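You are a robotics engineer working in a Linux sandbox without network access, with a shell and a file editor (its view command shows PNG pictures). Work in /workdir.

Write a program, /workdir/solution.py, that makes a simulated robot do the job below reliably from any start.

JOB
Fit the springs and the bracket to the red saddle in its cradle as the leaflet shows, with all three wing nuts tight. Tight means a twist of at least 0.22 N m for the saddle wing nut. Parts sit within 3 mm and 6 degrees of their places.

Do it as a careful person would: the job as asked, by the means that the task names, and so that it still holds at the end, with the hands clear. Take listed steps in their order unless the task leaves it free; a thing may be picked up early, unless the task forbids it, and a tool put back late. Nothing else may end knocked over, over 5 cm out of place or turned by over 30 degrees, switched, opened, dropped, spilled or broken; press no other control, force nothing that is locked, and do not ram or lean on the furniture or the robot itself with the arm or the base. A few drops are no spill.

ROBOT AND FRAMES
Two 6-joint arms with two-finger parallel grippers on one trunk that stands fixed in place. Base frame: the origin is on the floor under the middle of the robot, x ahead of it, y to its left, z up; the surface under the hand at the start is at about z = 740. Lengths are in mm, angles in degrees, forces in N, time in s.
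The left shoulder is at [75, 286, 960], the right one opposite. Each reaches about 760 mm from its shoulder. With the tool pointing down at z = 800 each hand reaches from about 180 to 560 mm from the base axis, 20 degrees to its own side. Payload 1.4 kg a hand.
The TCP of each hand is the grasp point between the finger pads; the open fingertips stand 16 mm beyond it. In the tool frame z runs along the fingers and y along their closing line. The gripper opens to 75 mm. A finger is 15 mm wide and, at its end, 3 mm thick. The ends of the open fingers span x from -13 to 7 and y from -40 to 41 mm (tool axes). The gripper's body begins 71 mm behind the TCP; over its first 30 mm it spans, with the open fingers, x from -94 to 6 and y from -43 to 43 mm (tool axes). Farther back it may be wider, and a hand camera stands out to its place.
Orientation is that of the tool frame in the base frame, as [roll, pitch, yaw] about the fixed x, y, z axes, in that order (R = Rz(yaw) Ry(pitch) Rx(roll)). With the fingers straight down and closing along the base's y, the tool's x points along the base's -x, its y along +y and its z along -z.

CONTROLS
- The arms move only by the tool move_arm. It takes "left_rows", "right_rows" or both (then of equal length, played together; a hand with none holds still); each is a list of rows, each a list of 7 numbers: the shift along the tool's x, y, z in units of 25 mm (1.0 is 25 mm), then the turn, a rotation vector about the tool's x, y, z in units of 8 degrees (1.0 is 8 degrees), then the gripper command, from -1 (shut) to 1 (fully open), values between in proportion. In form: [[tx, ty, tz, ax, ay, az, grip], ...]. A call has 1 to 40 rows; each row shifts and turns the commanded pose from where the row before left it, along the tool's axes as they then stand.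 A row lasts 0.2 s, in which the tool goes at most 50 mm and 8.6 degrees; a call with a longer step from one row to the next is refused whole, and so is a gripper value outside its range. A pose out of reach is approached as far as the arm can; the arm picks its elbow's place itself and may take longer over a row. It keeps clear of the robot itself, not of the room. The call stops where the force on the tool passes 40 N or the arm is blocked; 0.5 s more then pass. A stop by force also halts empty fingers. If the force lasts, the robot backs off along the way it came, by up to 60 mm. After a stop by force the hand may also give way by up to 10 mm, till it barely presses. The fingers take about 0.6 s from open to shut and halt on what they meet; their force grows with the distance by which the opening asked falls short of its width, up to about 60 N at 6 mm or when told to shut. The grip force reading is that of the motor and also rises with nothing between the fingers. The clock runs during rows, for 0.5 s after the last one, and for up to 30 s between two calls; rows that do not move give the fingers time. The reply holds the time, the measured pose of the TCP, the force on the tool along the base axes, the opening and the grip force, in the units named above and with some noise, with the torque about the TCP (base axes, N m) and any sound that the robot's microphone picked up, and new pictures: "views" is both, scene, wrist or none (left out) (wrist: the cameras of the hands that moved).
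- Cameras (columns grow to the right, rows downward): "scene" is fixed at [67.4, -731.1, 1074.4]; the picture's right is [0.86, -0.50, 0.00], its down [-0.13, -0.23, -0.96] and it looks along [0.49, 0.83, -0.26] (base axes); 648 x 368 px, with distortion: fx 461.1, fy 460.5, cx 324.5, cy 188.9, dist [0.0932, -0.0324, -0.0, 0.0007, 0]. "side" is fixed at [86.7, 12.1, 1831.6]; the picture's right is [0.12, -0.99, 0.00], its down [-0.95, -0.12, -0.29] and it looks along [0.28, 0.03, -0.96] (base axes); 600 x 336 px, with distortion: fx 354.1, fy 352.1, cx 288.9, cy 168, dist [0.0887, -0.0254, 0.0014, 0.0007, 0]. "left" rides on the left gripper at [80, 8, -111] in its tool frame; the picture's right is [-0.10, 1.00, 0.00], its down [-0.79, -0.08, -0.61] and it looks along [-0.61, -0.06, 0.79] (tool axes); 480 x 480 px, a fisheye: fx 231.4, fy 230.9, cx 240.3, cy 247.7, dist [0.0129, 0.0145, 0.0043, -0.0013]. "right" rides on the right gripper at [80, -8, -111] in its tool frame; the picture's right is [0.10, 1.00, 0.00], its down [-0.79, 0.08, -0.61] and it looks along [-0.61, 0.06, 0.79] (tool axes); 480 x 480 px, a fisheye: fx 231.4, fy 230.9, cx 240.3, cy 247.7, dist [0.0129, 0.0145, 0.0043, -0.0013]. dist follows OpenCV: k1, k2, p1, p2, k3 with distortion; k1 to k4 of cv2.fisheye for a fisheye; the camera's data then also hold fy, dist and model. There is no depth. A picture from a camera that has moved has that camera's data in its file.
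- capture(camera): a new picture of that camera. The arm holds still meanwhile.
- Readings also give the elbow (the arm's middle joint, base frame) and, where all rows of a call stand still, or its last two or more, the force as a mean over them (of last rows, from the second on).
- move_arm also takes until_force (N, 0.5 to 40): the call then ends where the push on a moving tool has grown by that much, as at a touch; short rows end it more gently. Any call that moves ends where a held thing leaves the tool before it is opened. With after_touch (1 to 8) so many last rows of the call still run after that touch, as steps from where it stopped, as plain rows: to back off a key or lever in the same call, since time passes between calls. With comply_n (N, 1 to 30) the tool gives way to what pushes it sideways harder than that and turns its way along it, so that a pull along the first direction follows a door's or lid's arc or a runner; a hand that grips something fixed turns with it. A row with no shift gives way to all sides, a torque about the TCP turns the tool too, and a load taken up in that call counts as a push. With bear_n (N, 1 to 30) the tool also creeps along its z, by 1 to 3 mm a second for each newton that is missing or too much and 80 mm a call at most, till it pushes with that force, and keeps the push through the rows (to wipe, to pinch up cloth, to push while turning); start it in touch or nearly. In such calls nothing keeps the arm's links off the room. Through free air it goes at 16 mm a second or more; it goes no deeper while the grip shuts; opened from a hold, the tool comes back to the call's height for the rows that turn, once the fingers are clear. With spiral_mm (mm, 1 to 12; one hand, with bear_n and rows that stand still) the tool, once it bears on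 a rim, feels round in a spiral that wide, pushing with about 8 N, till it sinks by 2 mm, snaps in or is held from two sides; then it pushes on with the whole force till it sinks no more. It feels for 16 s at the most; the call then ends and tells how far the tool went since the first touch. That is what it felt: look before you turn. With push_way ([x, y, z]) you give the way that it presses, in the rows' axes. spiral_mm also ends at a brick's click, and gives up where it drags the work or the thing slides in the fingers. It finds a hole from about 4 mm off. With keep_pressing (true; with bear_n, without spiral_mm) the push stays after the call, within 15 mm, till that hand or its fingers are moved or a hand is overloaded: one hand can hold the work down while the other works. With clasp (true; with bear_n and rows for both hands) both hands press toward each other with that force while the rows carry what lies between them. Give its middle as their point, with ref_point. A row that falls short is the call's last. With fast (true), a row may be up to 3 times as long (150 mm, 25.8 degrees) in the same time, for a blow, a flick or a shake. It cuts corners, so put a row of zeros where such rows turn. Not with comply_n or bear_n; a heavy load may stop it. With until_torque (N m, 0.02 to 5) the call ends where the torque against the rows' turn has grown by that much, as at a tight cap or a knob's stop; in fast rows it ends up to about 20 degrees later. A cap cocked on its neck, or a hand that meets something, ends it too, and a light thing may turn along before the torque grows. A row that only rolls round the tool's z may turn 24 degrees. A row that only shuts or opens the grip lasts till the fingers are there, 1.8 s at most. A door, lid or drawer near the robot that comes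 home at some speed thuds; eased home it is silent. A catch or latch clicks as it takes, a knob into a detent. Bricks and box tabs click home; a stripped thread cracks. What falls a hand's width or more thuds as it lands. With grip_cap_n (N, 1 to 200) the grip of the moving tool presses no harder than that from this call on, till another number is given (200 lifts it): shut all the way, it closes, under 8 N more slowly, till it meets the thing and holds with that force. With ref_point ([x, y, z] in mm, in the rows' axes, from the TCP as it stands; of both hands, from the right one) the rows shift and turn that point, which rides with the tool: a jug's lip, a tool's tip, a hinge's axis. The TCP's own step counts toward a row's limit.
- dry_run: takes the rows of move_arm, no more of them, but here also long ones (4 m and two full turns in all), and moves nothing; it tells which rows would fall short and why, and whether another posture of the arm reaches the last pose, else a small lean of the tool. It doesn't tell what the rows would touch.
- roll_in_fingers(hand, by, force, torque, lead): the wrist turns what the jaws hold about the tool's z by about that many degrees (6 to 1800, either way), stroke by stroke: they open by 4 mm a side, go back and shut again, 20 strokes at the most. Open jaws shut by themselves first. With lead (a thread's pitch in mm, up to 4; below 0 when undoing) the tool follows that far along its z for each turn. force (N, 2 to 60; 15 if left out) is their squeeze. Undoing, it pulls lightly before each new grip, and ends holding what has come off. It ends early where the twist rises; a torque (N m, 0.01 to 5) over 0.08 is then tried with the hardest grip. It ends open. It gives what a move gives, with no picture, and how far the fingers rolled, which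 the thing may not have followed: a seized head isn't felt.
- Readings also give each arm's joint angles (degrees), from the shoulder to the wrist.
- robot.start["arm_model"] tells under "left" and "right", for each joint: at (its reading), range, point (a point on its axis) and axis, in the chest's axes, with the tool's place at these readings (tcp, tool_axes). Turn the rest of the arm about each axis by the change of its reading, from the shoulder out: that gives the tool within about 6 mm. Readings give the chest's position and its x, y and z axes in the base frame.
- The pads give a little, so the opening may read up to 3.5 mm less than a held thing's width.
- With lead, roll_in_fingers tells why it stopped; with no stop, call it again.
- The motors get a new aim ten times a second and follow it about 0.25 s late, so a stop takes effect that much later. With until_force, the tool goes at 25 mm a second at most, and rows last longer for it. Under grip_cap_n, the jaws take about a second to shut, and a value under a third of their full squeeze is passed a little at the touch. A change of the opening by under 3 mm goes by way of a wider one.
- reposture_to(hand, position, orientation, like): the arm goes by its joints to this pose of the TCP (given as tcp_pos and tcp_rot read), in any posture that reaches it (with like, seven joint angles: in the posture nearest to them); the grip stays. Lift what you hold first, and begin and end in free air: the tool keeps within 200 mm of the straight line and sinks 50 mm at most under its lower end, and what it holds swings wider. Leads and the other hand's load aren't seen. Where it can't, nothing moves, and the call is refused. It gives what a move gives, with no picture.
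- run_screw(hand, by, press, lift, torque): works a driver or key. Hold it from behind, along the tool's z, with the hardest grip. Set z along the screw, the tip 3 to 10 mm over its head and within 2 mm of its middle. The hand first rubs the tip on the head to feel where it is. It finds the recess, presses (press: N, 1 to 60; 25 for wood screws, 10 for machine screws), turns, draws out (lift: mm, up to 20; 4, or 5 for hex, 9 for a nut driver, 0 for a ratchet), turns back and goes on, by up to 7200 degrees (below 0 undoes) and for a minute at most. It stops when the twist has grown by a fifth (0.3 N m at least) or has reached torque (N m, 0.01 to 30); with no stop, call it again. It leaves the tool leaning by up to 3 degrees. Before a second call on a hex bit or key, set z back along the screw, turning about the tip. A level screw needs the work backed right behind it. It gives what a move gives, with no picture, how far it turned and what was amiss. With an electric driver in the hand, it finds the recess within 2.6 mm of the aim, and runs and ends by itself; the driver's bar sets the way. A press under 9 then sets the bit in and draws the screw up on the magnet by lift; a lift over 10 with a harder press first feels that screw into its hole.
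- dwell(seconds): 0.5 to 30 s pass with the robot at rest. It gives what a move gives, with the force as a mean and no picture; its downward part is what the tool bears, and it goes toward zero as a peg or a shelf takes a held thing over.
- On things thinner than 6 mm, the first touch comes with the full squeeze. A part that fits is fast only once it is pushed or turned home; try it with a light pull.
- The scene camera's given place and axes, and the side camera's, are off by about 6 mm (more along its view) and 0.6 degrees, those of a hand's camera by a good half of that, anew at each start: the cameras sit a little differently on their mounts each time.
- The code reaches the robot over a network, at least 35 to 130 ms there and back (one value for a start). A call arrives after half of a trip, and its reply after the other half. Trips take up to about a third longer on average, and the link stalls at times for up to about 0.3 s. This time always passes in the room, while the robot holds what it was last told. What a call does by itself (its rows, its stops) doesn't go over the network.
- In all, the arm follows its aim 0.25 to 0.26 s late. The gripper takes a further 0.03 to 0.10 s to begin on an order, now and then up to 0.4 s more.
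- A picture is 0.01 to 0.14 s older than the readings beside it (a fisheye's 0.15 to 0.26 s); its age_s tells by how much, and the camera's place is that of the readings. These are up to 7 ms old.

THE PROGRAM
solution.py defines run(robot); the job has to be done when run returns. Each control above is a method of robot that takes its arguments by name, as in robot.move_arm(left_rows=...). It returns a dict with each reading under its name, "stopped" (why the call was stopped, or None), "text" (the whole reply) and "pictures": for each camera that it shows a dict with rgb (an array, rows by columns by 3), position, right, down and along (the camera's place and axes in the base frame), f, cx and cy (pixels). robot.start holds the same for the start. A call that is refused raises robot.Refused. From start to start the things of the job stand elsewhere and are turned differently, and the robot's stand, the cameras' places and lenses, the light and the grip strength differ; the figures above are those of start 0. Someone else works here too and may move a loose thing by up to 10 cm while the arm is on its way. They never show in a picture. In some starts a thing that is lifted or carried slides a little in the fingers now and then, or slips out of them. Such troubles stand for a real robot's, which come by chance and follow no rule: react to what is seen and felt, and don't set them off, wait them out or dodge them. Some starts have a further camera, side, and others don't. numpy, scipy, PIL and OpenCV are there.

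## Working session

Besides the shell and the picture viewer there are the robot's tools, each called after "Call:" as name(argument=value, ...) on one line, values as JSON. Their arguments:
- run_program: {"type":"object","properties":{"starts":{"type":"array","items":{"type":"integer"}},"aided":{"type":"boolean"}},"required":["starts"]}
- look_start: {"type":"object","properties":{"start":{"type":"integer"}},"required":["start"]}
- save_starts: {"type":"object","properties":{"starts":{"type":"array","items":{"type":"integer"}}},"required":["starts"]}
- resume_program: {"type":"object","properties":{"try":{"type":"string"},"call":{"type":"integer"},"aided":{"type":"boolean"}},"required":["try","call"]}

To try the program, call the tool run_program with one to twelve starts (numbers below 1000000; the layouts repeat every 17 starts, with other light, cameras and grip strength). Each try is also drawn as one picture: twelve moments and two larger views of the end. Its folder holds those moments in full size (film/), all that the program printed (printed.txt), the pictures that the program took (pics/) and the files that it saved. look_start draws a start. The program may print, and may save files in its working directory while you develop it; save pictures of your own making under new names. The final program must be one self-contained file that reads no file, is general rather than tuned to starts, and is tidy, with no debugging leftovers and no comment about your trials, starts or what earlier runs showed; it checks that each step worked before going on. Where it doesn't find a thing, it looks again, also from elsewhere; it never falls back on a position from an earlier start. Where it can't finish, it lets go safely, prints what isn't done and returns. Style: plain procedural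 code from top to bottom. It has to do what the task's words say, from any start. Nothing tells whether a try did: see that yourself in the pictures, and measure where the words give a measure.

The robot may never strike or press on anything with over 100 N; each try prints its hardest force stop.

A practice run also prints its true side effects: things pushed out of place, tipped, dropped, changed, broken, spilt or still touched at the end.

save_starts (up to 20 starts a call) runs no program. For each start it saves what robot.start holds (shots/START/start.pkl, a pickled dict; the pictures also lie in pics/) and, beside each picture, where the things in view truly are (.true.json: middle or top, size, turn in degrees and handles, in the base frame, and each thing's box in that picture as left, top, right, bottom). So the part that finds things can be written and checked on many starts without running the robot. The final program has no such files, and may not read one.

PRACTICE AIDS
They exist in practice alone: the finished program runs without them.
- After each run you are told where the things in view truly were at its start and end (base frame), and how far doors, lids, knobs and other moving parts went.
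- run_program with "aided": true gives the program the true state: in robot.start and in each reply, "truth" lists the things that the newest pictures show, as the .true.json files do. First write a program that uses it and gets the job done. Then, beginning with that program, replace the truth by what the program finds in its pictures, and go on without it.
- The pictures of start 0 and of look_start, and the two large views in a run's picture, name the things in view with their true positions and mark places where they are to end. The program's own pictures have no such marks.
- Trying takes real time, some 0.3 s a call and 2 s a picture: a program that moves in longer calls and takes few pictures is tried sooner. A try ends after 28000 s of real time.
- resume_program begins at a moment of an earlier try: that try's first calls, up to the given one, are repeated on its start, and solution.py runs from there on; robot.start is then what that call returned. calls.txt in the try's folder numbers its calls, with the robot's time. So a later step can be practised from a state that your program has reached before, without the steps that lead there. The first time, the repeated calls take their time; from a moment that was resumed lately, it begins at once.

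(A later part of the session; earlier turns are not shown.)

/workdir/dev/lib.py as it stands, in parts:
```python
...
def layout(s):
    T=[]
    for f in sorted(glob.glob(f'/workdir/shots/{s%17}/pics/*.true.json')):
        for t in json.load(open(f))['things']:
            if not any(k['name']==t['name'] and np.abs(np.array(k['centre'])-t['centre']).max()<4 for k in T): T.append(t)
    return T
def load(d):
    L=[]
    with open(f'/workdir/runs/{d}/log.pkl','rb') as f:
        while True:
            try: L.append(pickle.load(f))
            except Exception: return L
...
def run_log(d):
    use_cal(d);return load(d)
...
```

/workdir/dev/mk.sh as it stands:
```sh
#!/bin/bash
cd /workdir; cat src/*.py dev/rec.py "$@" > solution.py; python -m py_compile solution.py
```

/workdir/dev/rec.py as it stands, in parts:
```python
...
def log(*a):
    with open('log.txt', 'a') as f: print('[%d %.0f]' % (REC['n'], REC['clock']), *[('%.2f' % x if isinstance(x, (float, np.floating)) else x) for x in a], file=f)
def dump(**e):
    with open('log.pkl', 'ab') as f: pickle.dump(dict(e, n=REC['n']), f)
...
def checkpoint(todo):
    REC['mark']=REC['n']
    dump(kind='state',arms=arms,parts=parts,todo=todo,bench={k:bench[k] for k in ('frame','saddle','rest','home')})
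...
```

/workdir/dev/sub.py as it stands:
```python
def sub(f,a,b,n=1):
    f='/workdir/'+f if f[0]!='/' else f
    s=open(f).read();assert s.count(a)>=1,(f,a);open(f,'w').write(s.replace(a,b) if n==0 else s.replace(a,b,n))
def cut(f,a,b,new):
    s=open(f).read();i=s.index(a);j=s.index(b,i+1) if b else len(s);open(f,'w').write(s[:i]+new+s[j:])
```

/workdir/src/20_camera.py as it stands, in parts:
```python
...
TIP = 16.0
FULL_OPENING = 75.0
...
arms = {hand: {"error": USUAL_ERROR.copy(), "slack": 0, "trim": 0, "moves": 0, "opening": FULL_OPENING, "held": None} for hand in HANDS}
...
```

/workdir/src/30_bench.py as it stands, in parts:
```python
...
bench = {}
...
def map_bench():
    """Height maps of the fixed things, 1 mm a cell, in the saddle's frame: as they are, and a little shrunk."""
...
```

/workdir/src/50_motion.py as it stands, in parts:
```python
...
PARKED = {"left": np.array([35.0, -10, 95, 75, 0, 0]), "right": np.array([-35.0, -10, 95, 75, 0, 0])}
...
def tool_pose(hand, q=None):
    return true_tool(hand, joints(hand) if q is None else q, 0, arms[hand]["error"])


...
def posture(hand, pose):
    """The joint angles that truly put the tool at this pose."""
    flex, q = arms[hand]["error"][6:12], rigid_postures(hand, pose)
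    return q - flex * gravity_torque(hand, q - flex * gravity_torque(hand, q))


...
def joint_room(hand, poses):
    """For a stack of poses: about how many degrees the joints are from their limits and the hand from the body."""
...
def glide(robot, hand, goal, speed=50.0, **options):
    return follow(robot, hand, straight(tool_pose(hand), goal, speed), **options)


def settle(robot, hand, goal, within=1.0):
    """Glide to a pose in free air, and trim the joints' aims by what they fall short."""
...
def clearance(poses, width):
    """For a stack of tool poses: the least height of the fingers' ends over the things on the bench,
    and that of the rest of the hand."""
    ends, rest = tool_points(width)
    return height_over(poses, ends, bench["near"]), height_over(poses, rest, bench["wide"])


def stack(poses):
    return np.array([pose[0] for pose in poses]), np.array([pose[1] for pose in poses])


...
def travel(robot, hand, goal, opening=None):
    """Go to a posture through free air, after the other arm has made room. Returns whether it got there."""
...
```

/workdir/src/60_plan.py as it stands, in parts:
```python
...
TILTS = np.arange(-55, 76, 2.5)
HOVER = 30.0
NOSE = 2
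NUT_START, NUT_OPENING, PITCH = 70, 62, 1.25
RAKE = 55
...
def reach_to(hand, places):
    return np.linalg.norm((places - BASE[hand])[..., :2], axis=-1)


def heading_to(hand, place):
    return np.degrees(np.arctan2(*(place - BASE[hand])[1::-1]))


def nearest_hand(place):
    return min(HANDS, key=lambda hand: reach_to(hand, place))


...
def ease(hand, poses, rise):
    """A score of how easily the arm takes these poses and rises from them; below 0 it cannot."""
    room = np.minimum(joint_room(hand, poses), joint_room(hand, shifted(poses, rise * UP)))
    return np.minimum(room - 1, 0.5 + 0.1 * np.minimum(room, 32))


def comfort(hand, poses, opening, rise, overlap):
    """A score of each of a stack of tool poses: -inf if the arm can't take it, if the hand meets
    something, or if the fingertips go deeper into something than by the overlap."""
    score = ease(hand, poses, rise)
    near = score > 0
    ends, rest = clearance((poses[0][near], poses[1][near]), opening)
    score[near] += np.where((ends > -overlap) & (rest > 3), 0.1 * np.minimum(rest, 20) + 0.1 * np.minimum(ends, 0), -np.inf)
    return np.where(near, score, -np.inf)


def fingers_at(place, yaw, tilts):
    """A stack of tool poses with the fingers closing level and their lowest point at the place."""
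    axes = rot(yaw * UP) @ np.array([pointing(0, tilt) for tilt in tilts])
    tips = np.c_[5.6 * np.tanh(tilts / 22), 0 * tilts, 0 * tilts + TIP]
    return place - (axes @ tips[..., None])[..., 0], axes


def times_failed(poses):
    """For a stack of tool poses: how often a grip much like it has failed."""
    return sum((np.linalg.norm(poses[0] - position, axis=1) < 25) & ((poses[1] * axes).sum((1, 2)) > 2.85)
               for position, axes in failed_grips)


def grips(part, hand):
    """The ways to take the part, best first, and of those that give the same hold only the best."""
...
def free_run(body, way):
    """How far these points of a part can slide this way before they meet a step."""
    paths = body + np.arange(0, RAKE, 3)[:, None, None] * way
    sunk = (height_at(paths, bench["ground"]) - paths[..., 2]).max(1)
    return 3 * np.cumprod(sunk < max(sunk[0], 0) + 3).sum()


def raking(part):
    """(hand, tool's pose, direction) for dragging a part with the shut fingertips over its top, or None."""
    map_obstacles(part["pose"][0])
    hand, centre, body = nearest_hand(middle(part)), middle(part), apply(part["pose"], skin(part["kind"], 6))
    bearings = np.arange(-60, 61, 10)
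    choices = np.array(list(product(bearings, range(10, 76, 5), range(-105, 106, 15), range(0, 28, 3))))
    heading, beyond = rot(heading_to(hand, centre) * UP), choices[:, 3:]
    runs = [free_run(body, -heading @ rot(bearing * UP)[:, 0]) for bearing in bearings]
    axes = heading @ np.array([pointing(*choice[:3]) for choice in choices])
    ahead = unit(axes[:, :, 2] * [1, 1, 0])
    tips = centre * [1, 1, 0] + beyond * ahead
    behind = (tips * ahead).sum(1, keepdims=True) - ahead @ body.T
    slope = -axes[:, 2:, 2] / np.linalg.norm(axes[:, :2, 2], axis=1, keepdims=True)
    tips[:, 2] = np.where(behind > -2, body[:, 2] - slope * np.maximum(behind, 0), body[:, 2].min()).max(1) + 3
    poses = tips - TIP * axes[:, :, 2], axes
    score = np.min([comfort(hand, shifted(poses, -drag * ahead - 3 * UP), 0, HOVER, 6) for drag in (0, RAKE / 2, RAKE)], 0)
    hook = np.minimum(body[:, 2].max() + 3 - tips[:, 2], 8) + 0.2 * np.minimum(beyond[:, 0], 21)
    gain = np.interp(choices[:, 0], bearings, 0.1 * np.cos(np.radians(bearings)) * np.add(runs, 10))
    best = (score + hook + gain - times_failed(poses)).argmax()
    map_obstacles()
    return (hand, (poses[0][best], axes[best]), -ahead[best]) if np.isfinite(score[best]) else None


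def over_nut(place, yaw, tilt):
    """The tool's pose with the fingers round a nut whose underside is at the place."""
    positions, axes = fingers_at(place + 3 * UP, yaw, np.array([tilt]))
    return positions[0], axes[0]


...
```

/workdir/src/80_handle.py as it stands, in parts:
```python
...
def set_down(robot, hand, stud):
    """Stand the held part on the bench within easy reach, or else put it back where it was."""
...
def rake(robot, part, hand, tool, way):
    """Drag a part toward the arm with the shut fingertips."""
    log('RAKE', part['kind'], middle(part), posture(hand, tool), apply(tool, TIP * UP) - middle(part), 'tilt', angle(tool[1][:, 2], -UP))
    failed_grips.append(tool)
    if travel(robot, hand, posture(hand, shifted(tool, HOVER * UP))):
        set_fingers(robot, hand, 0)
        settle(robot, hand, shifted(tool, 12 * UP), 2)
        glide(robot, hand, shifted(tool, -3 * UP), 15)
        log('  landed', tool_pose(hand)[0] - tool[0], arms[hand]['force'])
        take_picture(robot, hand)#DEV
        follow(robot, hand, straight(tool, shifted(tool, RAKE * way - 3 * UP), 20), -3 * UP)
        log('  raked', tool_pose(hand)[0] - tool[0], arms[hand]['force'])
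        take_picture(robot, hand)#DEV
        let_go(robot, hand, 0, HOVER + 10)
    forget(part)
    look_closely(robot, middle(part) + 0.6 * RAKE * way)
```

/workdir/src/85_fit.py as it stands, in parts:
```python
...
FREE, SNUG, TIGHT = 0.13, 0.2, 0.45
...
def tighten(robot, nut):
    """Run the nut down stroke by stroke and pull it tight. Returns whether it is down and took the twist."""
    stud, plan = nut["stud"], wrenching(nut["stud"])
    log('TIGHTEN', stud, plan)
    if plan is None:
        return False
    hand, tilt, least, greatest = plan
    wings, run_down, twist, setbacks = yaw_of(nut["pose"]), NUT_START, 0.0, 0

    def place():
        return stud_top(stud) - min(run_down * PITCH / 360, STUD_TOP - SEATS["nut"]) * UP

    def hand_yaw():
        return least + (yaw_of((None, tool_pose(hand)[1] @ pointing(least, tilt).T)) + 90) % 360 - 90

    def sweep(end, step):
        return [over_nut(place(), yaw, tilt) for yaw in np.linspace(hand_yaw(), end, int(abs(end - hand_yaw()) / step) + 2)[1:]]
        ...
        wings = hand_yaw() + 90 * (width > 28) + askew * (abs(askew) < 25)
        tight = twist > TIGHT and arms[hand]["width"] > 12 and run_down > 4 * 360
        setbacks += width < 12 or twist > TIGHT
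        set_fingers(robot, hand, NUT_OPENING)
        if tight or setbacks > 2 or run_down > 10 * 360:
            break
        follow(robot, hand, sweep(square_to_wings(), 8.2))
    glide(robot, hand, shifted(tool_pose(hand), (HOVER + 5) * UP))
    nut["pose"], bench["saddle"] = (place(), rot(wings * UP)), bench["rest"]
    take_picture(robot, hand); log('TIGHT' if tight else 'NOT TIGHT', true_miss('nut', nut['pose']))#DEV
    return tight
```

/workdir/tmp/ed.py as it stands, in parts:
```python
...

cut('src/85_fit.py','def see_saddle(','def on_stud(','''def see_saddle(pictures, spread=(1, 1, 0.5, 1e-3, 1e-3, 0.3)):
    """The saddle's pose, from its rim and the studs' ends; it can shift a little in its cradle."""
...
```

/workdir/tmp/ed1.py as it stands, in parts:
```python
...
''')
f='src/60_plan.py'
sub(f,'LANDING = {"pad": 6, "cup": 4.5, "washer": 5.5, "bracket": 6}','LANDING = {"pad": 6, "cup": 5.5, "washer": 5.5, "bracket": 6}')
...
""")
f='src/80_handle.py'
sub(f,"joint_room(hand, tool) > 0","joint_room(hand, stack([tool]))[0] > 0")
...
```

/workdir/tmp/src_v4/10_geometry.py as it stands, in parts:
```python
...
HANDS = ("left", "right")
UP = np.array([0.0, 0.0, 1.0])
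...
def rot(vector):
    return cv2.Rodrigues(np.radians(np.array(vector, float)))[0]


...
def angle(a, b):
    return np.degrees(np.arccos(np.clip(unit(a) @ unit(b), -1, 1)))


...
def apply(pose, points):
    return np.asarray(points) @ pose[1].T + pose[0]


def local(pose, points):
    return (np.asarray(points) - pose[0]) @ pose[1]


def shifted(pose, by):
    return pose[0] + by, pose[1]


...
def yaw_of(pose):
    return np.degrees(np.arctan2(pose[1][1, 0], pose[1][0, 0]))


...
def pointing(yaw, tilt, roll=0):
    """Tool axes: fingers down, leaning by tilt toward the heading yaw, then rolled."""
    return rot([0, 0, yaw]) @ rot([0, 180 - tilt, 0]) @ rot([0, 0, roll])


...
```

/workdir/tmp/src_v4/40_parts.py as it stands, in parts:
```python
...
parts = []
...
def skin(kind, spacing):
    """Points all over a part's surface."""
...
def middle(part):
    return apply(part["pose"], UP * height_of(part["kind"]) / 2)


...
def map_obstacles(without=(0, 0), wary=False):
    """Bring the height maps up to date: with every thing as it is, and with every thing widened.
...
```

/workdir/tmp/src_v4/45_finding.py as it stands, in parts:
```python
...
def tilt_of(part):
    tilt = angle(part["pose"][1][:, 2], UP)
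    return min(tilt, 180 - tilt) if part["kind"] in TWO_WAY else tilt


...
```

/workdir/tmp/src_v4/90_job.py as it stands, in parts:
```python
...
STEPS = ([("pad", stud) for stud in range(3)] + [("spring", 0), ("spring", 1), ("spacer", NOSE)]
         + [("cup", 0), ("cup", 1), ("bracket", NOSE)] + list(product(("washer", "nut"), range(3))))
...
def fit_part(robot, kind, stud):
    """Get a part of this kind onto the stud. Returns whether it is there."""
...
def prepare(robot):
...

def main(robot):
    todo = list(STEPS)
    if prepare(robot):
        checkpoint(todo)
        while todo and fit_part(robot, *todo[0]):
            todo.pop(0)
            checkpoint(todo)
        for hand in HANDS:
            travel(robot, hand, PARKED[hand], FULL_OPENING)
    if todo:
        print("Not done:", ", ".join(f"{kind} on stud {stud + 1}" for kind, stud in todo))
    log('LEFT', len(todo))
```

```bash
cd /workdir && cat tmp/p0.txt tmp/p1.txt | cut -c1-260
```

```text
start204 L0 9 59s pad2: B467; spr0: B468; spr1: B468; spa2: T348; cup1: B467; bra2: none; was0: B469; was1: B469; was2: none; nut0: B469; nut1: B469
start208 L4 7 59s pad1: B490; spr0: B490; spr1: B490; was0: B488; nut0: B488; nut1: B488; nut2: B469
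start210 L6 9 69s pad0: B469; pad1: B469; pad2: B469; spr1: B469; cup1: B469; was1: B467; was2: B467; nut1: T341; nut2: B467w
start217 L13 7 58s pad1: T333; pad2: C480; spr0: C458; spr1: C480; was0: T471; was2: T471; nut1: B512
start219 L15 6 51s pad2: rake; spr1: B447; cup0: B447; cup1: B447; was2: B461; nut1: B468; nut2: T340
start222 L1 8 55s pad2: C484; spr1: C484; spa2: T472; cup0: C463; was1: T457; nut0: T457; nut1: B516; nut2: T472w
start224 L3 11 50s pad2: B443; spr0: B443; spr1: B443; cup0: B443; cup1: B443; was1: B458; was2: B458; nut0: B467; nut1: B467; nut2: T349t94 T349
start227 L6 9 53s pad0: B467; pad1: B467; pad2: B467; spr1: B468; cup1: B467; was0: B468; was2: B468; nut1: T330; nut2: B468w
start229 L8 8 58s pad2: STUCK[739. -83. 746.] t0; spr0: B501; spr1: B448; spa2: B448; was2: B467; nut0: B467; nut1: B467; nut2: B466t119 T349
start232 L11 10 92s pad1: B467; pad2: B467; spr0: T331; spr1: B467; cup0: B467; cup1: B467; was1: B467; nut0: B466; nut1: B466; nut2: B467
start236 L15 6 85s pad2: rake; spr1: B450; cup0: B450; cup1: B450; was2: B464; nut1: B468; nut2: T330
start206 L2 9 70s spr0: B557; spr1: B557; spa2: B365; cup1: B557; bra2: T834; was0: T469; was1: T469; nut0: T469; nut2: B340
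start209 L5 7 59s spr1: T331; spa2: B469; cup1: B468; was0: B466; was2: B466; nut1: B466; nut2: B466
start213 L9 6 48s pad0: B478; spr0: B478; spa2: B478; cup0: B478; cup1: none; was1: B489; nut2: B483w
start218 L14 8 54s pad1: B492; pad2: B492; spr0: B492; spr1: B492; cup0: B492; cup1: B492; was2: B469; nut2: T331
start220 L16 8 71s pad1: B495; spr0: B495; spr1: B495; spa2: T443; cup0: C446; was0: C446; was1: C446; nut1: B484
start223 L2 7 60s spr0: B560; spa2: B368; cup1: B560; bra2: none; was0: T467; was1: T467; nut0: T467; nut2: B340
start226 L5 7 50s spr1: T330; spa2: B467; cup1: B466; was0: B468; was2: B468; nut1: B468; nut2: B468
start228 L7 6 51s pad1: B473; spr0: B473; spr1: B393; spa2: B473; nut1: B471; nut2: B467
start230 L9 6 47s pad0: B480; spr1: B480; cup0: B480; cup1: T330; was1: B491; nut2: B485w
start233 L12 4 75s pad2: rake B407; spr1: C497; was0: T523; was1: T523
```

```bash
cd /workdir && export OMP_NUM_THREADS=1 OPENBLAS_NUM_THREADS=1 && cat > dev/mk_states.py <<'E'
import sys;sys.path.insert(0,'dev')
from lib import *
S={}
for d in sorted(os.listdir('runs')):
    if d[:3]>='013' and d[:3]!='016' and os.path.isdir('runs/'+d):
        L=run_log(d);s=[e for e in L if e['kind']=='state'];del L
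        if s: S[d]=dict(parts=s[0]['parts'],bench=s[0]['bench'],error={h:arms[h]['error'] for h in HANDS})
pickle.dump(S,open('tmp/states.pkl','wb'))
E
python dev/mk_states.py; cat > tmp/x.py <<'E'
import sys;sys.path.insert(0,'dev')
from lib import *
S=pickle.load(open('tmp/states.pkl','rb'))
E=[s['error'] for d,s in S.items() if d[:3]=='015']
by={int(d[9:])%17:d for d in S}
print(sorted(by))
for l in sorted(by)[int(sys.argv[1])::2]:
    s=S[by[l]];parts[:]=[p for p in s['parts'] if p['support']>.3];bench.update(s['bench']);map_bench();map_obstacles()
    for p in list(parts):
        r=reach_to(nearest_hand(middle(p)),middle(p))
        if p['kind']=='bracket' or 270<r<655: continue
        o=[]
        for e in E[:8]:
            for h in HANDS: arms[h]['error']=e[h]
            map_obstacles(p['pose'][0]);W=[g for h in HANDS for g in grips(p,h)]
            o.append('%.0f'%max(g['score'] for g in W) if W else 'R' if raking(p) else 'STUCK')
        print(l,p['kind'],middle(p).round(),round(r),round(tilt_of(p)),' '.join(o),flush=True)
E
(python tmp/x.py 0 > tmp/p0.txt 2>&1 & python tmp/x.py 1 > tmp/p1.txt 2>&1; wait); cat tmp/p0.txt tmp/p1.txt | cut -c1-260
```

```text
[0, 1, 2, 3, 4, 5, 6, 7, 8, 9, 10, 11, 12, 13, 14, 15, 16]
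0 spring [ 743. -127.  760.] 704 0 5 7 8 7 7 7 7 5
0 cup [ 710. -222.  745.] 655 0 8 8 10 8 9 9 8 8
0 nut [ 329. -288.  751.] 270 0 11 11 11 11 11 11 11 11
2 spacer [ 744. -270.  762.] 685 0 7 8 9 8 9 9 8 7
4 pad [ 692. -127.  746.] 655 0 5 7 9 7 7 7 7 5
4 spring [ 733. -196.  760.] 681 0 8 9 9 9 9 9 9 8
6 pad [ 713. -133.  746.] 674 0 4 6 8 6 7 7 6 4
6 nut [717. -64. 751.] 698 0 2 3 4 3 3 4 3 2
8 pad [739. -83. 746.] 713 0 STUCK STUCK R STUCK R R STUCK STUCK
8 nut [ 295. -227.  746.] 246 118 11 10 9 10 10 9 10 11
10 pad [ 271. -221.  746.] 225 0 11 11 10 11 11 10 11 11
10 cup [209. 258. 745.] 155 0 7 7 7 7 7 6 6 7
12 spring [ 788. -323.  760.] 728 0 R R 7 R -6 -6 R R
12 pad [ 795. -252.  746.] 736 0 STUCK R R R R R R STUCK
14 pad [270. 190. 747.] 237 0 11 10 11 11 11 10 10 11
14 pad [ 285. -219.  747.] 239 0 11 11 11 11 11 11 11 11
16 cup [ 299. -194.  745.] 262 0 11 11 10 11 11 11 11 11
16 spring [ 751. -116.  760.] 715 0 R 4 7 5 5 5 4 R
[0, 1, 2, 3, 4, 5, 6, 7, 8, 9, 10, 11, 12, 13, 14, 15, 16]
1 spring [ 754. -185.  760.] 704 0 5 7 9 7 7 7 7 5
1 nut [ 760. -137.  751.] 719 0 R 1 5 1 2 3 1 R
3 spring [ 289. -241.  752.] 236 88 11 11 10 11 11 11 11 11
3 cup [687. -59. 745.] 672 0 -6 -4 8 -4 6 6 -4 R
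7 spacer [683. -23. 761.] 682 0 8 9 9 9 9 9 9 7
9 spacer [ 305. -231.  761.] 255 0 11 11 11 11 11 11 11 11
9 nut [ 720. -146.  751.] 678 0 R R 3 R -3 -2 R R
11 pad [ 723. -178.  746.] 675 0 4 6 8 6 7 7 6 4
11 cup [ 705. -106.  745.] 674 0 R 6 8 6 6 7 6 R
13 pad [ 713. -130.  746.] 675 0 4 6 8 6 6 7 6 4
13 spring [ 754. -265.  760.] 695 0 6 7 9 7 8 8 7 6
15 cup [711. -92. 745.] 683 0 -6 6 8 6 7 7 6 -6
15 pad [ 742. -232.  746.] 685 0 R R -6 R R R R R
```

```bash
cd /workdir && export OMP_NUM_THREADS=1 OPENBLAS_NUM_THREADS=1 && sed -n '/^HANDS/,$p' src/10_geometry.py | head -40; sed -n 1,34p src/20_camera.py; cat > tmp/x.py <<'E'
import sys;sys.path.insert(0,'dev')
from lib import *
import lib
S=pickle.load(open('tmp/states.pkl','rb'))
E=[s['error'] for d,s in S.items() if d[:3]=='015']
for d,s in S.items():
    if d[:3]=='015': print(d[-3:],int(d[9:])%17,s['error']['right'][:6],s['error']['right'][24:],s['bench']['frame'][0],[t['centre'] for t in layout(int(d[9:])) if t['name'] in('saddle','red saddle')])
def c2(hand,poses,opening,rise,overlap):
    lib.KEEP.append((joint_room(hand,poses),*clearance(poses,opening)));return np.zeros(len(poses[0]))
lib.comfort=c2
ch=np.array(list(product(np.arange(-60, 61, 10), range(10, 76, 5), range(-105, 106, 15), range(0, 28, 3))))
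for d,X in (('015_start246',[739,-83]),('015_start250',[795,-252])):
    s=S[d];parts[:]=[p for p in s['parts'] if p['support']>.3];bench.update(s['bench']);map_bench();map_obstacles()
    p=min(parts,key=lambda p:np.linalg.norm(middle(p)[:2]-X));print(local(bench['frame'],middle(p)),[(q['kind'],middle(q).round()) for q in parts if np.linalg.norm(middle(q)-middle(p))<170])
    for e in E[:4]:
        for h in HANDS: arms[h]['error']=e[h]
        lib.KEEP=[];raking(p);K=np.array(lib.KEEP).min(0)
        print([[int(max(ch[(K[0]>r)&(K[1]>-6)&(K[2]>c),3],default=-1)) for c in (3,0,-3,-6)] for r in (1,0,-3)])
E
python tmp/x.py
```

```text
HANDS = ("left", "right")
UP = np.array([0.0, 0.0, 1.0])


# ---------------------------------------------------------------- geometry
# A pose is a pair (position, rotation matrix). Lengths are in mm, angles in degrees.

def unit(v):
    return v / (np.linalg.norm(v, axis=-1, keepdims=True) + 1e-12)


def rot(vector):
    return cv2.Rodrigues(np.radians(np.array(vector, float)))[0]


def rotvec(matrix):
    return Rotation.from_matrix(matrix).as_rotvec(degrees=True)


def angle(a, b):
    return np.degrees(np.arccos(np.clip(unit(a) @ unit(b), -1, 1)))


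def swing(a, b):
    """The shortest rotation that takes direction a to direction b."""
    return rot(unit(np.cross(a, b) + [1e-9, 0, 0]) * angle(a, b))


def compose(a, b):
    return a[0] + a[1] @ b[0], a[1] @ b[1]


def invert(pose):
    return -pose[1].T @ pose[0], pose[1].T


def apply(pose, points):
    return np.asarray(points) @ pose[1].T + pose[0]


# ---------------------------------------------------------------- true hand and camera poses
# The readings come from the motors. Each arm's errors are one vector: six joint offsets, six
# flexes (degrees per N m), six backlashes, the camera's shift and turn on its mount, and the
# shift and lean of the whole arm.

MOUNT = {"left": (np.array([80.3, 8.0, -111.0]), rot([-28.44, -31.36, 91.78])),
         "right": (np.array([80.3, -8.0, -111.0]), rot([-30.56, -27.70, 81.11]))}
USUAL_ERROR = np.r_[np.zeros(6), 0, 0.057, 0.048, 0.46, 1.15, 0, 0.13, 0.02, 0, 0, 0.06, 0.05, np.zeros(10), -1.1]
ERROR_SPREAD = np.r_[0.4, 0.4, 0.4, 4, 4, 4, 1e-3, 0.01, 0.01, 0.04, 0.15, 1e-3,
                     0.02, 0.01, 1e-3, 1e-3, 0.01, 0.01, 4, 2.5, 4, 0.3, 0.3, 0.3, 50, 50, 50, 0.25, 0.5]
MIDDLE_POSTURE = np.array([0.0, 25, 85, 70, 0, 0])
TIP = 16.0
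FULL_OPENING = 75.0
# Cuts through a finger, as (z, x of its front, x of its back, thickness).
FINGER_SECTIONS = [(TIP, 5.6, -6.5, 3.0), (-4, 6.0, -23, 6.4), (-42, 7.0, -55, 19.0), (-60, 8.0, -70, 21.5)]

arms = {hand: {"error": USUAL_ERROR.copy(), "slack": 0, "trim": 0, "moves": 0, "opening": FULL_OPENING, "held": None} for hand in HANDS}


def true_stand(hand, error):
    """The move that takes the whole arm from where it is read to where it stands."""
    return shifted(turned((np.zeros(3), np.eye(3)), [*error[27:], 0], BASE[hand]), error[24:27])


def true_tool(hand, q, slack, error):
    """slack tells, from -1 to 1, where in its backlash each motor stands."""
    bent = q + error[:6] + error[6:12] * gravity_torque(hand, q) - error[12:18] * slack
    return compose(true_stand(hand, error), forward(hand, bent))


def true_mount(hand, error):
    return MOUNT[hand][0] + error[18:21], rot(error[21:24]) @ MOUNT[hand][1]


238 0 [ 0.23 -0.09 -0.39 -2.66  0.45  3.39] [-12.26  -3.72  -1.59   0.09  -1.  ] [467.4  190.61   0.  ] []
239 1 [ 0.37 -0.42 -0.56  0.22  0.95  3.4 ] [-1.18 -1.94 -5.09 -0.06 -0.81] [516.87 140.79  -0.  ] []
240 2 [ 0.08  0.61 -0.55  6.22 -1.07  0.65] [25.46 -5.49 -8.1   0.2  -1.91] [517.44  91.67  -0.  ] []
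241 3 [ 0.46 -0.37 -0.1  -0.03  2.28  1.29] [-0.53  2.99 -3.85  0.1  -0.87] [467.7  190.32  -0.  ] []
242 4 [ 0.23 -0.42  0.18  1.3   2.07  2.59] [ 5.07  2.64 -3.61 -0.02 -0.84] [467.57 190.61  -0.  ] []
244 6 [-0.46 -0.18 -0.17  1.58 -1.99 -2.48] [ 8.08 -1.46 -5.38 -0.04 -0.93] [465.88 190.96  -0.  ] []
246 8 [ 0.13 -0.22  0.17 -0.43  0.73  1.21] [-1.12  0.14 -3.63  0.   -1.08] [466.87 190.54  -0.  ] []
247 9 [ 0.12  0.14 -0.19 -3.52  0.64  3.9 ] [-14.43  -1.78   0.3   -0.09  -1.27] [466.49 140.49  -0.  ] [[465.0, 139.0, 789.0]]
248 10 [-0.06  0.01 -0.25 -0.36 -1.58 -1.34] [-0.18 -3.61 -3.3  -0.09 -1.17] [364.41 239.89  -0.  ] []
250 12 [ 0.06 -0.18 -0.67  3.43  0.24  1.34] [13.   -0.97 -6.27 -0.1  -0.92] [517.2   41.02   0.  ] [[515.0, 39.0, 789.0]]
253 15 [-0.34 -0.19  0.07 -1.55 -3.21 -0.25] [-3.67 -7.22 -3.78 -0.12 -1.22] [465.13 191.7    0.  ] []
254 16 [-0.21 -0.07 -0.25  3.76 -0.15 -1.08] [14.87  1.17 -4.66  0.12 -0.88] [466.61 140.54  -0.  ] []
[ 271.89 -273.51  746.5 ] [('spacer', array([634., -64., 770.])), ('spring', array([ 698., -227.,  760.])), ('pad', array([739., -83., 746.]))]
[[-1, -1, 0, 3], [-1, -1, 0, 3], [-1, -1, 0, 3]]
[[-1, 6, 6, 6], [-1, 6, 9, 9], [-1, 6, 9, 9]]
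[[15, 15, 18, 18], [15, 15, 18, 18], [15, 15, 18, 18]]
[[-1, 6, 9, 9], [-1, 6, 9, 9], [-1, 6, 9, 9]]
[ 277.5  -292.74  746.5 ] [('pad', array([ 641., -261.,  755.])), ('spring', array([ 788., -323.,  760.])), ('pad', array([ 795., -252.,  746.]))]
[[-1, -1, 3, 3], [-1, -1, 3, 3], [-1, -1, 3, 3]]
[[3, 3, 9, 15], [3, 3, 9, 15], [3, 9, 9, 15]]
[[18, 21, 27, 27], [18, 21, 27, 27], [18, 21, 27, 27]]
[[3, 9, 9, 15], [3, 9, 9, 15], [3, 9, 9, 15]]
```

```bash
cd /workdir && export OMP_NUM_THREADS=1 OPENBLAS_NUM_THREADS=1 && python - <<'E'
import sys;sys.path.insert(0,'dev')
from sub import sub,cut
cut('src/60_plan.py','def comfort(','\ndef fingers_at','''def comfort(hand, poses, opening, rise, overlap, berth=3):
    """A score of each of a stack of tool poses: -inf if the arm can't take it, if the hand's outline
    doesn't keep its berth, or if the fingertips go deeper into something than by the overlap."""
    score = ease(hand, poses, rise)
    near = score > 0
    ends, rest = clearance((poses[0][near], poses[1][near]), opening)
    score[near] += np.where((ends > -overlap) & (rest > berth), 0.1 * np.minimum(rest, 20) + 0.1 * np.minimum(ends, 0), -np.inf)
    return np.where(near, score, -np.inf)

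''')
sub('src/60_plan.py','range(10, 76, 5), range(-105, 106, 15), range(0, 28, 3))))','TILTS[TILTS > 9], range(-105, 106, 15), range(-12, 28, 3))))')
sub('src/60_plan.py','''    score = np.min([comfort(hand, shifted(poses, -drag * ahead - 3 * UP), 0, HOVER, 6) for drag in (0, RAKE / 2, RAKE)], 0)
''','''    score = np.min([comfort(hand, shifted(poses, -drag * ahead - 3 * UP), 0, HOVER, 6, -5) for drag in (0, RAKE / 2, RAKE)], 0)
''')
E
cat > tmp/x.py <<'E'
import sys,resource;sys.path.insert(0,'dev')
from lib import *
S=pickle.load(open('tmp/states.pkl','rb'))
E=[s['error'] for d,s in S.items() if d[:3]=='015']
for d,X in (('015_start246',[739,-83]),('015_start250',[795,-252]),('015_start253',[742,-232]),('015_start241',[379,0])):
    s=S[d];parts[:]=[p for p in s['parts'] if p['support']>.3];bench.update(s['bench']);map_bench();map_obstacles()
    p=min(parts,key=lambda p:np.linalg.norm(middle(p)[:2]-X))
    for e in (E[7],E[0],E[1],E[2]):
        for h in HANDS: arms[h]['error']=e[h]
        t=time.time();r=raking(p)
        print(d[-3:],r and (posture(r[0],r[1]).round(),(apply(r[1],TIP*UP)-middle(p)).round(),angle(r[1][1][:,2],-UP).round(),r[2],np.round(clearance(stack([r[1]]),0)[1])),round(time.time()-t,1),resource.getrusage(0).ru_maxrss//1000)
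E
python tmp/x.py
```

```text
246 (array([13., 83., 40., 11., -4., 83.]), array([-11.,  -4.,   4.]), 50.0, array([-0.95, -0.3 ,  0.  ]), array([14.])) 3.3 690
246 (array([13., 82., 42.,  9., -4., 84.]), array([-11.,  -4.,   4.]), 50.0, array([-0.95, -0.3 ,  0.  ]), array([14.])) 2.9 696
246 (array([13., 78., 46.,  8., -4., 84.]), array([-11.,  -4.,   4.]), 48.0, array([-0.95, -0.3 ,  0.  ]), array([11.])) 2.9 705
246 (array([ 17.,  85.,  28.,  18., -21., -82.]), array([12., 13.,  2.]), 48.0, array([-0.67, -0.74,  0.  ]), array([1.])) 5.9 705
250 (array([   3.,   91.,   24.,   18.,  -17., -107.]), array([-11.,  -5.,   4.]), 53.0, array([-0.92, -0.4 ,  0.  ]), array([12.])) 3.4 717
250 (array([   3.,   89.,   29.,   15.,  -17., -107.]), array([-11.,  -5.,   4.]), 53.0, array([-0.92, -0.4 ,  0.  ]), array([12.])) 2.0 727
250 (array([  3.,  90.,  29.,   3., -19., -89.]), array([11.,  5.,  7.]), 60.0, array([-0.92, -0.4 ,  0.  ]), array([12.])) 2.3 739
250 (array([  4.,  84.,  38.,  -2., -15., -87.]), array([19.,  8., -0.]), 55.0, array([-0.92, -0.4 ,  0.  ]), array([12.])) 3.3 743
253 (array([ 14.,  81.,  45.,   4.,  23., -47.]), array([-12.,   3.,   4.]), 58.0, array([-0.97,  0.25,  0.  ]), array([6.])) 3.8 743
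253 (array([ 15.,  80.,  46.,   2.,  24., -47.]), array([-12.,   3.,   4.]), 58.0, array([-0.97,  0.25,  0.  ]), array([6.])) 3.0 743
253 (array([13., 88., 28., 21., 46., 95.]), array([ 15., -15.,   2.]), 60.0, array([-0.72,  0.7 ,  0.  ]), array([1.])) 4.4 743
253 (array([ 16.,  83.,  40.,  -2.,  35., -37.]), array([19., -9.,  2.]), 60.0, array([-0.91,  0.41,  0.  ]), array([9.])) 4.4 774
241 (array([-41.,  35., 120.,  -6.,  -7., -74.]), array([19., -8.,  4.]), 33.0, array([-0.92,  0.39,  0.  ]), array([29.])) 6.4 936
241 (array([-39.,  37., 115.,  -1.,  -7., -61.]), array([19., -8.,  4.]), 33.0, array([-0.92,  0.39,  0.  ]), array([29.])) 6.8 1006
241 (array([-41.,  35., 117.,  -3.,  -8., -71.]), array([19., -8.,  3.]), 30.0, array([-0.92,  0.39,  0.  ]), array([29.])) 5.0 1006
241 (array([-40.,  37., 115.,  -1.,  -6., -59.]), array([19., -8.,  4.]), 33.0, array([-0.92,  0.39,  0.  ]), array([29.])) 6.3 1006
```

```bash
cd /workdir && export OMP_NUM_THREADS=1 OPENBLAS_NUM_THREADS=1 && python - <<'E'
import sys;sys.path.insert(0,'dev')
from sub import sub,cut
cut('src/60_plan.py','def raking(','\ndef over_nut','''def raking(part):
    """(hand, tool's pose, direction) for dragging a part with the shut fingertips hooked over it, or None."""
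    map_obstacles(part["pose"][0])
    hand, centre, body = nearest_hand(middle(part)), middle(part), apply(part["pose"], skin(part["kind"], 4))
    tilts, spins, beyond = np.array(list(product(TILTS[TILTS > 9], range(-105, 106, 15), range(-3, 28, 3)))).T
    leans, best = np.array([pointing(0, tilt, spin) for tilt, spin in zip(tilts, spins)]), (-np.inf, None)
    for bearing in range(-60, 61, 10):
        heading = rot((heading_to(hand, centre) + bearing) * UP)
        axes, way = heading @ leans, -heading[:, 0]
        behind = beyond[:, None] + (body - centre) @ way
        under_finger = body[:, 2] - np.maximum(behind, 0) / np.tan(np.radians(tilts))[:, None]
        touch = np.where(behind > -2, under_finger, body[:, 2].min()).max(1)
        hook = np.clip(np.where(behind > 0, body[:, 2], 0).max(1) - touch, 0, 8) + 0.2 * np.minimum(beyond, 21)
        poses = centre * [1, 1, 0] - np.outer(beyond, way) + np.outer(touch, UP) - TIP * axes[:, :, 2], axes
        score = np.min([comfort(hand, shifted(poses, drag * way), 0, HOVER, 6, -5) for drag in (0, RAKE / 2, RAKE)], 0)
        score += hook + 0.1 * np.cos(np.radians(bearing)) * (free_run(body, way) + 10) - times_failed(poses)
        best = max(best, (score.max(), (hand, (poses[0][score.argmax()], axes[score.argmax()]), way)), key=lambda plan: plan[0])
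    map_obstacles()
    return best[1]

''')
cut('src/80_handle.py','        settle(robot, hand, shifted(tool, 12 * UP), 2)','        log(\'  landed','''        settle(robot, hand, shifted(tool, 15 * UP), 2)
        glide(robot, hand, tool, 15)
''')
sub('src/80_handle.py','shifted(tool, RAKE * way - 3 * UP), 20)','shifted(tool, RAKE * way), 20)')
sub('src/80_handle.py','''    if travel(robot, hand, posture(hand, shifted(tool, HOVER * UP))):
        set_fingers''','''    if travel(robot, hand, posture(hand, shifted(tool, (HOVER + 3) * UP))):
        set_fingers''')
E
python tmp/x.py; sed -n '/^def rake/,$p' src/80_handle.py; grep -h -A3 RAKE runs/015*/log.txt | grep -E "RAKE|landed|raked" | cut -c1-120
```

```text
246 (array([13., 84., 46., -6., -5., 84.]), array([3., 1., 6.]), 60.0, array([-0.95, -0.3 , -0.  ]), array([1.])) 1.4 199
246 (array([13., 83., 47., -8., -4., 85.]), array([3., 1., 6.]), 60.0, array([-0.95, -0.3 , -0.  ]), array([1.])) 1.4 201
246 (array([ 11.,  88.,  32.,   9., -14.,  92.]), array([8., 4., 5.]), 53.0, array([-0.89, -0.47, -0.  ]), array([5.])) 1.6 201
246 (array([ 17.,  85.,  28.,  18., -21., -82.]), array([12., 13., -1.]), 48.0, array([-0.67, -0.74, -0.  ]), array([-2.])) 2.0 206
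250 (array([  2.,  91.,  28.,   6., -19., -90.]), array([-3., -1.,  7.]), 60.0, array([-0.92, -0.4 , -0.  ]), array([7.])) 1.1 242
250 (array([  3.,  94.,  21.,   9., -18., -89.]), array([3., 1., 7.]), 60.0, array([-0.92, -0.4 , -0.  ]), array([11.])) 1.2 242
250 (array([  3.,  91.,  28.,   3., -19., -89.]), array([11.,  5.,  4.]), 60.0, array([-0.92, -0.4 , -0.  ]), array([9.])) 1.3 242
250 (array([  4.,  85.,  37.,  -2., -15., -87.]), array([19.,  8., -3.]), 55.0, array([-0.92, -0.4 , -0.  ]), array([9.])) 1.8 242
253 (array([ 14.,  90.,  29.,  20.,  48., 108.]), array([ 9., -8.,  4.]), 63.0, array([-0.72,  0.7 , -0.  ]), array([5.])) 2.0 242
253 (array([14., 92., 22., 24., 49., 94.]), array([ 9., -8.,  4.]), 63.0, array([-0.72,  0.7 , -0.  ]), array([-2.])) 2.0 242
253 (array([13., 89., 28., 21., 46., 95.]), array([ 15., -15.,  -1.]), 60.0, array([-0.72,  0.7 , -0.  ]), array([-2.])) 2.3 242
253 (array([ 16.,  84.,  40.,  -2.,  35., -37.]), array([19., -9., -1.]), 60.0, array([-0.91,  0.41, -0.  ]), array([6.])) 2.7 242
241 (array([-41.,  35., 120.,  -7.,  -7., -74.]), array([19., -8.,  1.]), 33.0, array([-0.92,  0.39, -0.  ]), array([26.])) 4.6 242
241 (array([-39.,  37., 115.,  -1.,  -7., -61.]), array([19., -8.,  1.]), 33.0, array([-0.92,  0.39, -0.  ]), array([26.])) 4.9 242
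241 (array([-41.,  36., 117.,  -3.,  -8., -71.]), array([19., -8.,  0.]), 30.0, array([-0.92,  0.39, -0.  ]), array([26.])) 4.4 242
241 (array([-40.,  37., 115.,  -1.,  -6., -59.]), array([19., -8.,  1.]), 33.0, array([-0.92,  0.39, -0.  ]), array([26.])) 4.8 242
def rake(robot, part, hand, tool, way):
    """Drag a part toward the arm with the shut fingertips."""
    log('RAKE', part['kind'], middle(part), posture(hand, tool), apply(tool, TIP * UP) - middle(part), 'tilt', angle(tool[1][:, 2], -UP))
    failed_grips.append(tool)
    if travel(robot, hand, posture(hand, shifted(tool, (HOVER + 3) * UP))):
        set_fingers(robot, hand, 0)
        settle(robot, hand, shifted(tool, 15 * UP), 2)
        glide(robot, hand, tool, 15)
        log('  landed', tool_pose(hand)[0] - tool[0], arms[hand]['force'])
        take_picture(robot, hand)#DEV
        follow(robot, hand, straight(tool, shifted(tool, RAKE * way), 20), -3 * UP)
        log('  raked', tool_pose(hand)[0] - tool[0], arms[hand]['force'])
        take_picture(robot, hand)#DEV
        let_go(robot, hand, 0, HOVER + 10)
    forget(part)
    look_closely(robot, middle(part) + 0.6 * RAKE * way)


[573 1294] RAKE washer [412.67 -70.   748.65] [ 29.87  37.66 107.05  19.61   5.69  78.37] [11.69  2.72 -0.47] tilt 15.00
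[578 1313]   landed [0.11 1.44 2.74] [-1.3 -0.7  4.2]
[580 1318]   raked [-40.36  -8.27   1.5 ] [1.1 0.6 2.8]
[173 427] RAKE pad [738.77 -82.97 746.5 ] [  15.22   88.43   26.1    20.14  -25.28 -113.17] [10.09 11.1   3.5 ] tilt 50.
[179 448]   landed [3.4  0.9  0.24] [ 1.9  0.2 -0.5]
[182 455]   raked [-35.87 -31.14  -2.08] [2.9 2.5 2.5]
[244 590] RAKE pad [ 794.69 -251.72  746.5 ] [  3.63  90.81  23.83   8.65 -16.72 -88.04] [16.47  7.25  2.04] tilt 55.00
[250 613]   landed [1.87 0.62 5.29] [-10.9  -0.1   4.3]
[253 620]   raked [-51.03 -19.77  -5.12] [3.  0.6 1.4]
[266 643] RAKE pad [ 793.2  -254.17  746.5 ] [  3.45  89.06  27.46   6.78 -16.72 -88.05] [16.5   7.2   2.05] tilt 55.00
[272 669]   landed [3.78 0.09 4.11] [-1.6  0.3  1. ]
[275 676]   raked [-48.6  -23.62  -5.56] [3.3 0.4 1.1]
[288 704] RAKE pad [ 783.01 -259.8   746.5 ] [  3.04  82.65  40.86  -0.18 -16.72 -88.06] [16.55  7.09  2.02] tilt 55.00
[292 716]   landed [ 2.61 -0.66  2.02] [-2.6 -0.3  0.9]
[295 722]   raked [-46.09 -15.46   0.5 ] [3.7 1.3 2.6]
[122 286] RAKE pad [ 741.59 -232.47  746.5 ] [ 14.82  86.16  30.67  22.86  51.   100.22] [ 6.44 -6.29  8.43] tilt 60.00
[129 311]   landed [ 2.11 -0.23  2.84] [-0.1  0.1  1.2]
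[132 318]   raked [-39.61  42.86 -10.83] [1.3 0.2 0.4]
```

```bash
cd /workdir && grep -l Traceback runs/01[345]*/log.txt; grep -h "TEXT" runs/015*/log.txt | cut -d' ' -f3- | cut -c1-80 | sed 's/[0-9.]\+/N/g' | sort | uniq -c | sort -rn | head; grep -B9 -h " TIGHT " runs/015_start24[02]/log.txt | cut -c1-150 | tail -42
```

```text
runs/013_start204/log.txt
    103 TEXT right hand out of reach, approached as far as the arm can: row N (row N: th
     68 TEXT left hand out of reach, approached as far as the arm can: row N (row N: the
      9 TEXT left hand out of reach, approached as far as the arm can: row N (row N: t
      1 TEXT right hand out of reach, approached as far as the arm can: row N (row N: 
[1227 2666]     twist 22.80 -20.72 [-0.07 -0.06  0.32] 15.00
[1228 2667]     twist 24.00 -21.58 [ 0.02 -0.02  0.32] 15.00
[1229 2668]     twist 25.20 -22.80 [0.11 0.01 0.37] 15.00
[1230 2669]     twist 26.40 -23.95 [ 0.04 -0.07  0.36] 15.00
[1231 2670]     twist 27.60 -25.18 [ 0.07 -0.07  0.36] 15.00
[1232 2671]     twist 28.80 -26.23 [ 0.1  -0.05  0.39] 15.00
[1233 2672]     twist 30.00 -27.29 [0.06 0.04 0.39] 15.00
[1234 2673]     twist 31.20 -28.65 [ 0.11 -0.02  0.46] 15.00
[1238 2677] TIGHT TRUE [-2, 1, -1] z814 t0/0
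--
[820 1698]     twist 22.80 -20.53 [-0.04  0.01  0.38] 14.80
[821 1699]     twist 24.00 -21.47 [0.02 0.17 0.38] 14.80
[822 1700]     twist 25.20 -22.76 [-0.07  0.14  0.4 ] 14.80
[823 1701]     twist 26.40 -24.20 [ 0.02 -0.08  0.42] 14.80
[824 1702]     twist 27.60 -25.35 [-0.06 -0.04  0.33] 15.10
[825 1703]     twist 28.80 -26.35 [-0.01  0.04  0.36] 15.10
[826 1704]     twist 30.00 -27.62 [ 0.   -0.21  0.41] 15.10
[827 1705]     twist 31.20 -28.19 [0.07 0.28 0.44] 15.10
[828 1706]     twist 32.40 -29.96 [-0.04 -0.34  0.63] 15.10
[832 1710] TIGHT TRUE [-3, 1, -1] z814 t0/0
--
[948 2000]     twist 19.20 -16.67 [ 0.11 -0.08  0.37] 40.00
[949 2001]     twist 20.40 -17.72 [ 0.04 -0.04  0.37] 40.00
[950 2002]     twist 21.60 -19.00 [0.08 0.14 0.43] 40.00
[951 2003]     twist 22.80 -20.13 [0.15 0.13 0.42] 40.00
[952 2004]     twist 24.00 -21.33 [0.09 0.18 0.41] 40.00
[953 2005]     twist 25.20 -22.13 [ 0.1  -0.05  0.44] 40.00
[954 2006]     twist 26.40 -23.57 [0.06 0.   0.41] 40.00
[955 2007]     twist 27.60 -24.98 [0.11 0.08 0.41] 40.00
[956 2008]     twist 28.80 -26.07 [0.01 0.08 0.46] 40.00
[960 2012] TIGHT TRUE [-4, 0, -1] z814 t0/0
--
[1193 2448]     twist 30.00 -27.23 [0.05 0.13 0.38] 15.10
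[1194 2449]     twist 31.20 -28.89 [-0.06 -0.06  0.39] 15.10
[1195 2450]     twist 32.40 -29.69 [0.11 0.27 0.36] 15.10
[1196 2451]     twist 33.60 -31.16 [ 0.01 -0.05  0.43] 15.10
[1197 2452]     twist 34.80 -32.52 [0.07 0.25 0.28] 15.10
[1198 2453]     twist 36.00 -34.05 [0.04 0.22 0.29] 15.10
[1199 2454]     twist 37.20 -34.98 [0.07 0.11 0.27] 14.80
[1200 2455]     twist 38.40 -35.71 [ 0.13 -0.22  0.43] 14.80
[1201 2456]     twist 39.60 -36.34 [-0.03 -0.19  0.53] 15.10
[1205 2460] TIGHT TRUE [-3, 0, 0] z814 t0/0
```

```bash
cd /workdir && export OMP_NUM_THREADS=1 OPENBLAS_NUM_THREADS=1 && grep -c "out of reach" runs/015*/log.txt | tr '\n' ' '; python - <<'E'
import sys;sys.path.insert(0,'dev')
from sub import sub,cut
sub('src/85_fit.py','''    wings, run_down, twist, setbacks = yaw_of(nut["pose"]), NUT_START, 0.0, 0
''','''    wings, run_down, setbacks = yaw_of(nut["pose"]), nut.get("run_down", NUT_START), 0
    twist = SNUG if "run_down" in nut else 0.0
''')
sub('src/85_fit.py','''    nut["pose"], bench["saddle"] = (place(), rot(wings * UP)), bench["rest"]
''','''    nut.update(pose=(place(), rot(wings * UP)), run_down=run_down)
    bench["saddle"] = bench["rest"]
''')
cut('src/90_job.py','def main(',None,'''def stand_clear(robot):
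    """Put down whatever is still held, and take both open hands away from the work."""
    for hand in sorted(HANDS, key=lambda hand: tool_pose(hand)[0][2]):
        with suppress(robot.Refused):
            if arms[hand]["held"]:
                glide(robot, hand, shifted(tool_pose(hand), 70 * UP))
                set_down(robot, hand, NOSE)
            travel(robot, hand, PARKED[hand], FULL_OPENING)


def main(robot):
    todo = list(STEPS)
    if not prepare(robot):
        print("Not done: the red saddle was not found.")
        return
    checkpoint(todo)
    try:
        while todo and fit_part(robot, *todo[0]):
            todo.pop(0)
            checkpoint(todo)
        if not todo:
            log('RECHECK')
            nuts = [part for part in parts if "run_down" in part]
            todo = [("nut", nut["stud"]) for nut in nuts[:-1] if not tighten(robot, nut)]
    except robot.Refused as refusal:
        print("Refused:", refusal)
    stand_clear(robot)
    if todo:
        print("Not done:", ", ".join(f"{kind} on stud {stud + 1}" for kind, stud in todo))
    log('LEFT', len(todo))
''')
E
dev/mk.sh && cat dev/t_fake.py | head -50 && python dev/t_fake.py 007_start38 | tail -5; tail -12 tmp/log.txt | cut -c1-200
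```

```text
runs/015_start238/log.txt:0 runs/015_start239/log.txt:0 runs/015_start240/log.txt:0 runs/015_start241/log.txt:104 runs/015_start242/log.txt:0 runs/015_start244/log.txt:0 runs/015_start246/log.txt:0 runs/015_start247/log.txt:0 runs/015_start248/log.txt:77 runs/015_start250/log.txt:0 runs/015_start253/log.txt:0 runs/015_start254/log.txt:0 import sys;sys.path.insert(0,'/workdir/dev')
exec(open('/workdir/dev/lib.py').read())
for f in ['rec.py','fake.py']: exec(compile(open('/workdir/dev/'+f).read(),f,'exec'))
os.chdir('/workdir/tmp');[os.path.exists(f) and os.remove(f) for f in ('log.txt','log.pkl')]
D=sys.argv[1] if len(sys.argv)>1 else '007_start42'
PICS=good_pics(D);dump=lambda **k:0
survey=lambda robot:list(PICS)
_sp,_se,_ss=spot_part,seated,see_saddle
def spot_part(kind,pose,*a): _sp(kind,pose,*a);return pose
def seated(*a): _se(*a);return 1.5
def see_saddle(*a): _ss(*a);return bench['rest']
_take=take;W={'w':0}
def take(robot,part,grip): W['w']=grip['width']-1;return _take(robot,part,grip)
_look=look_closely
def look_closely(robot,place):
    if 'looked' not in W: _look(robot,place);W['looked']=1
    if 'last' in W: p=W.pop('last');parts.append(dict(p,checked=True));map_obstacles()
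def look_again(robot,part): forget(part);W['last']=part;look_closely(robot,middle(part))
_let=let_go
def let_go(robot,hand,*a):
    h=arms[hand]['held']
    if h: W['last']=dict(kind=h['kind'],pose=(np.r_[held_pose(hand)[0][:2],height_at(held_pose(hand)[0])],np.eye(3)),support=.7,rough=0)
    _let(robot,hand,*a)
leaning=lambda *a:np.zeros(6)
FRICTION=FRICTION*0.01
_rk=rake
def rake(robot,part,hand,tool,way): W['last']=dict(part,pose=shifted(part['pose'],50*way));_rk(robot,part,hand,tool,way)
_fn=fit_nut
def fit_nut(*a): _fn(*a);return True
_tg=tighten
def tighten(robot,nut): _tg(robot,nut);pull_tight(robot,'left',nut['pose'][0],3);return True
run(fake_robot())
[1059 0]     twist 2.40 -2.49 [0 0 0] 62.00
[1060 0]     twist 3.60 -3.71 [0 0 0] 62.00
[1061 0] TIGHTEN 1 ('left', 15, -97.86527660389388, 82.13472339610612)
[1066 0]     twist 1.20 -1.15 [0 0 0] 16.00
[1067 0]     twist 2.40 -2.35 [0 0 0] 16.00
[1068 0]     twist 3.60 -3.55 [0 0 0] 16.00
[1072 0] NOT TIGHT 
[1073 0]     twist 1.20 -1.15 [0 0 0] 62.00
[1074 0]     twist 2.40 -2.35 [0 0 0] 62.00
[1075 0]     twist 3.60 -3.55 [0 0 0] 62.00
[1079 0] LEFT 0
[1079 0] END real 109 s, pics 94, cpu 109 s, mem 340 MB
```

```bash
cd /workdir && cp -r src tmp/src_v5 && dev/mk.sh && df -h . | tail -1
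```

```text
/dev/vda        252G   11G   71G  14% /
```

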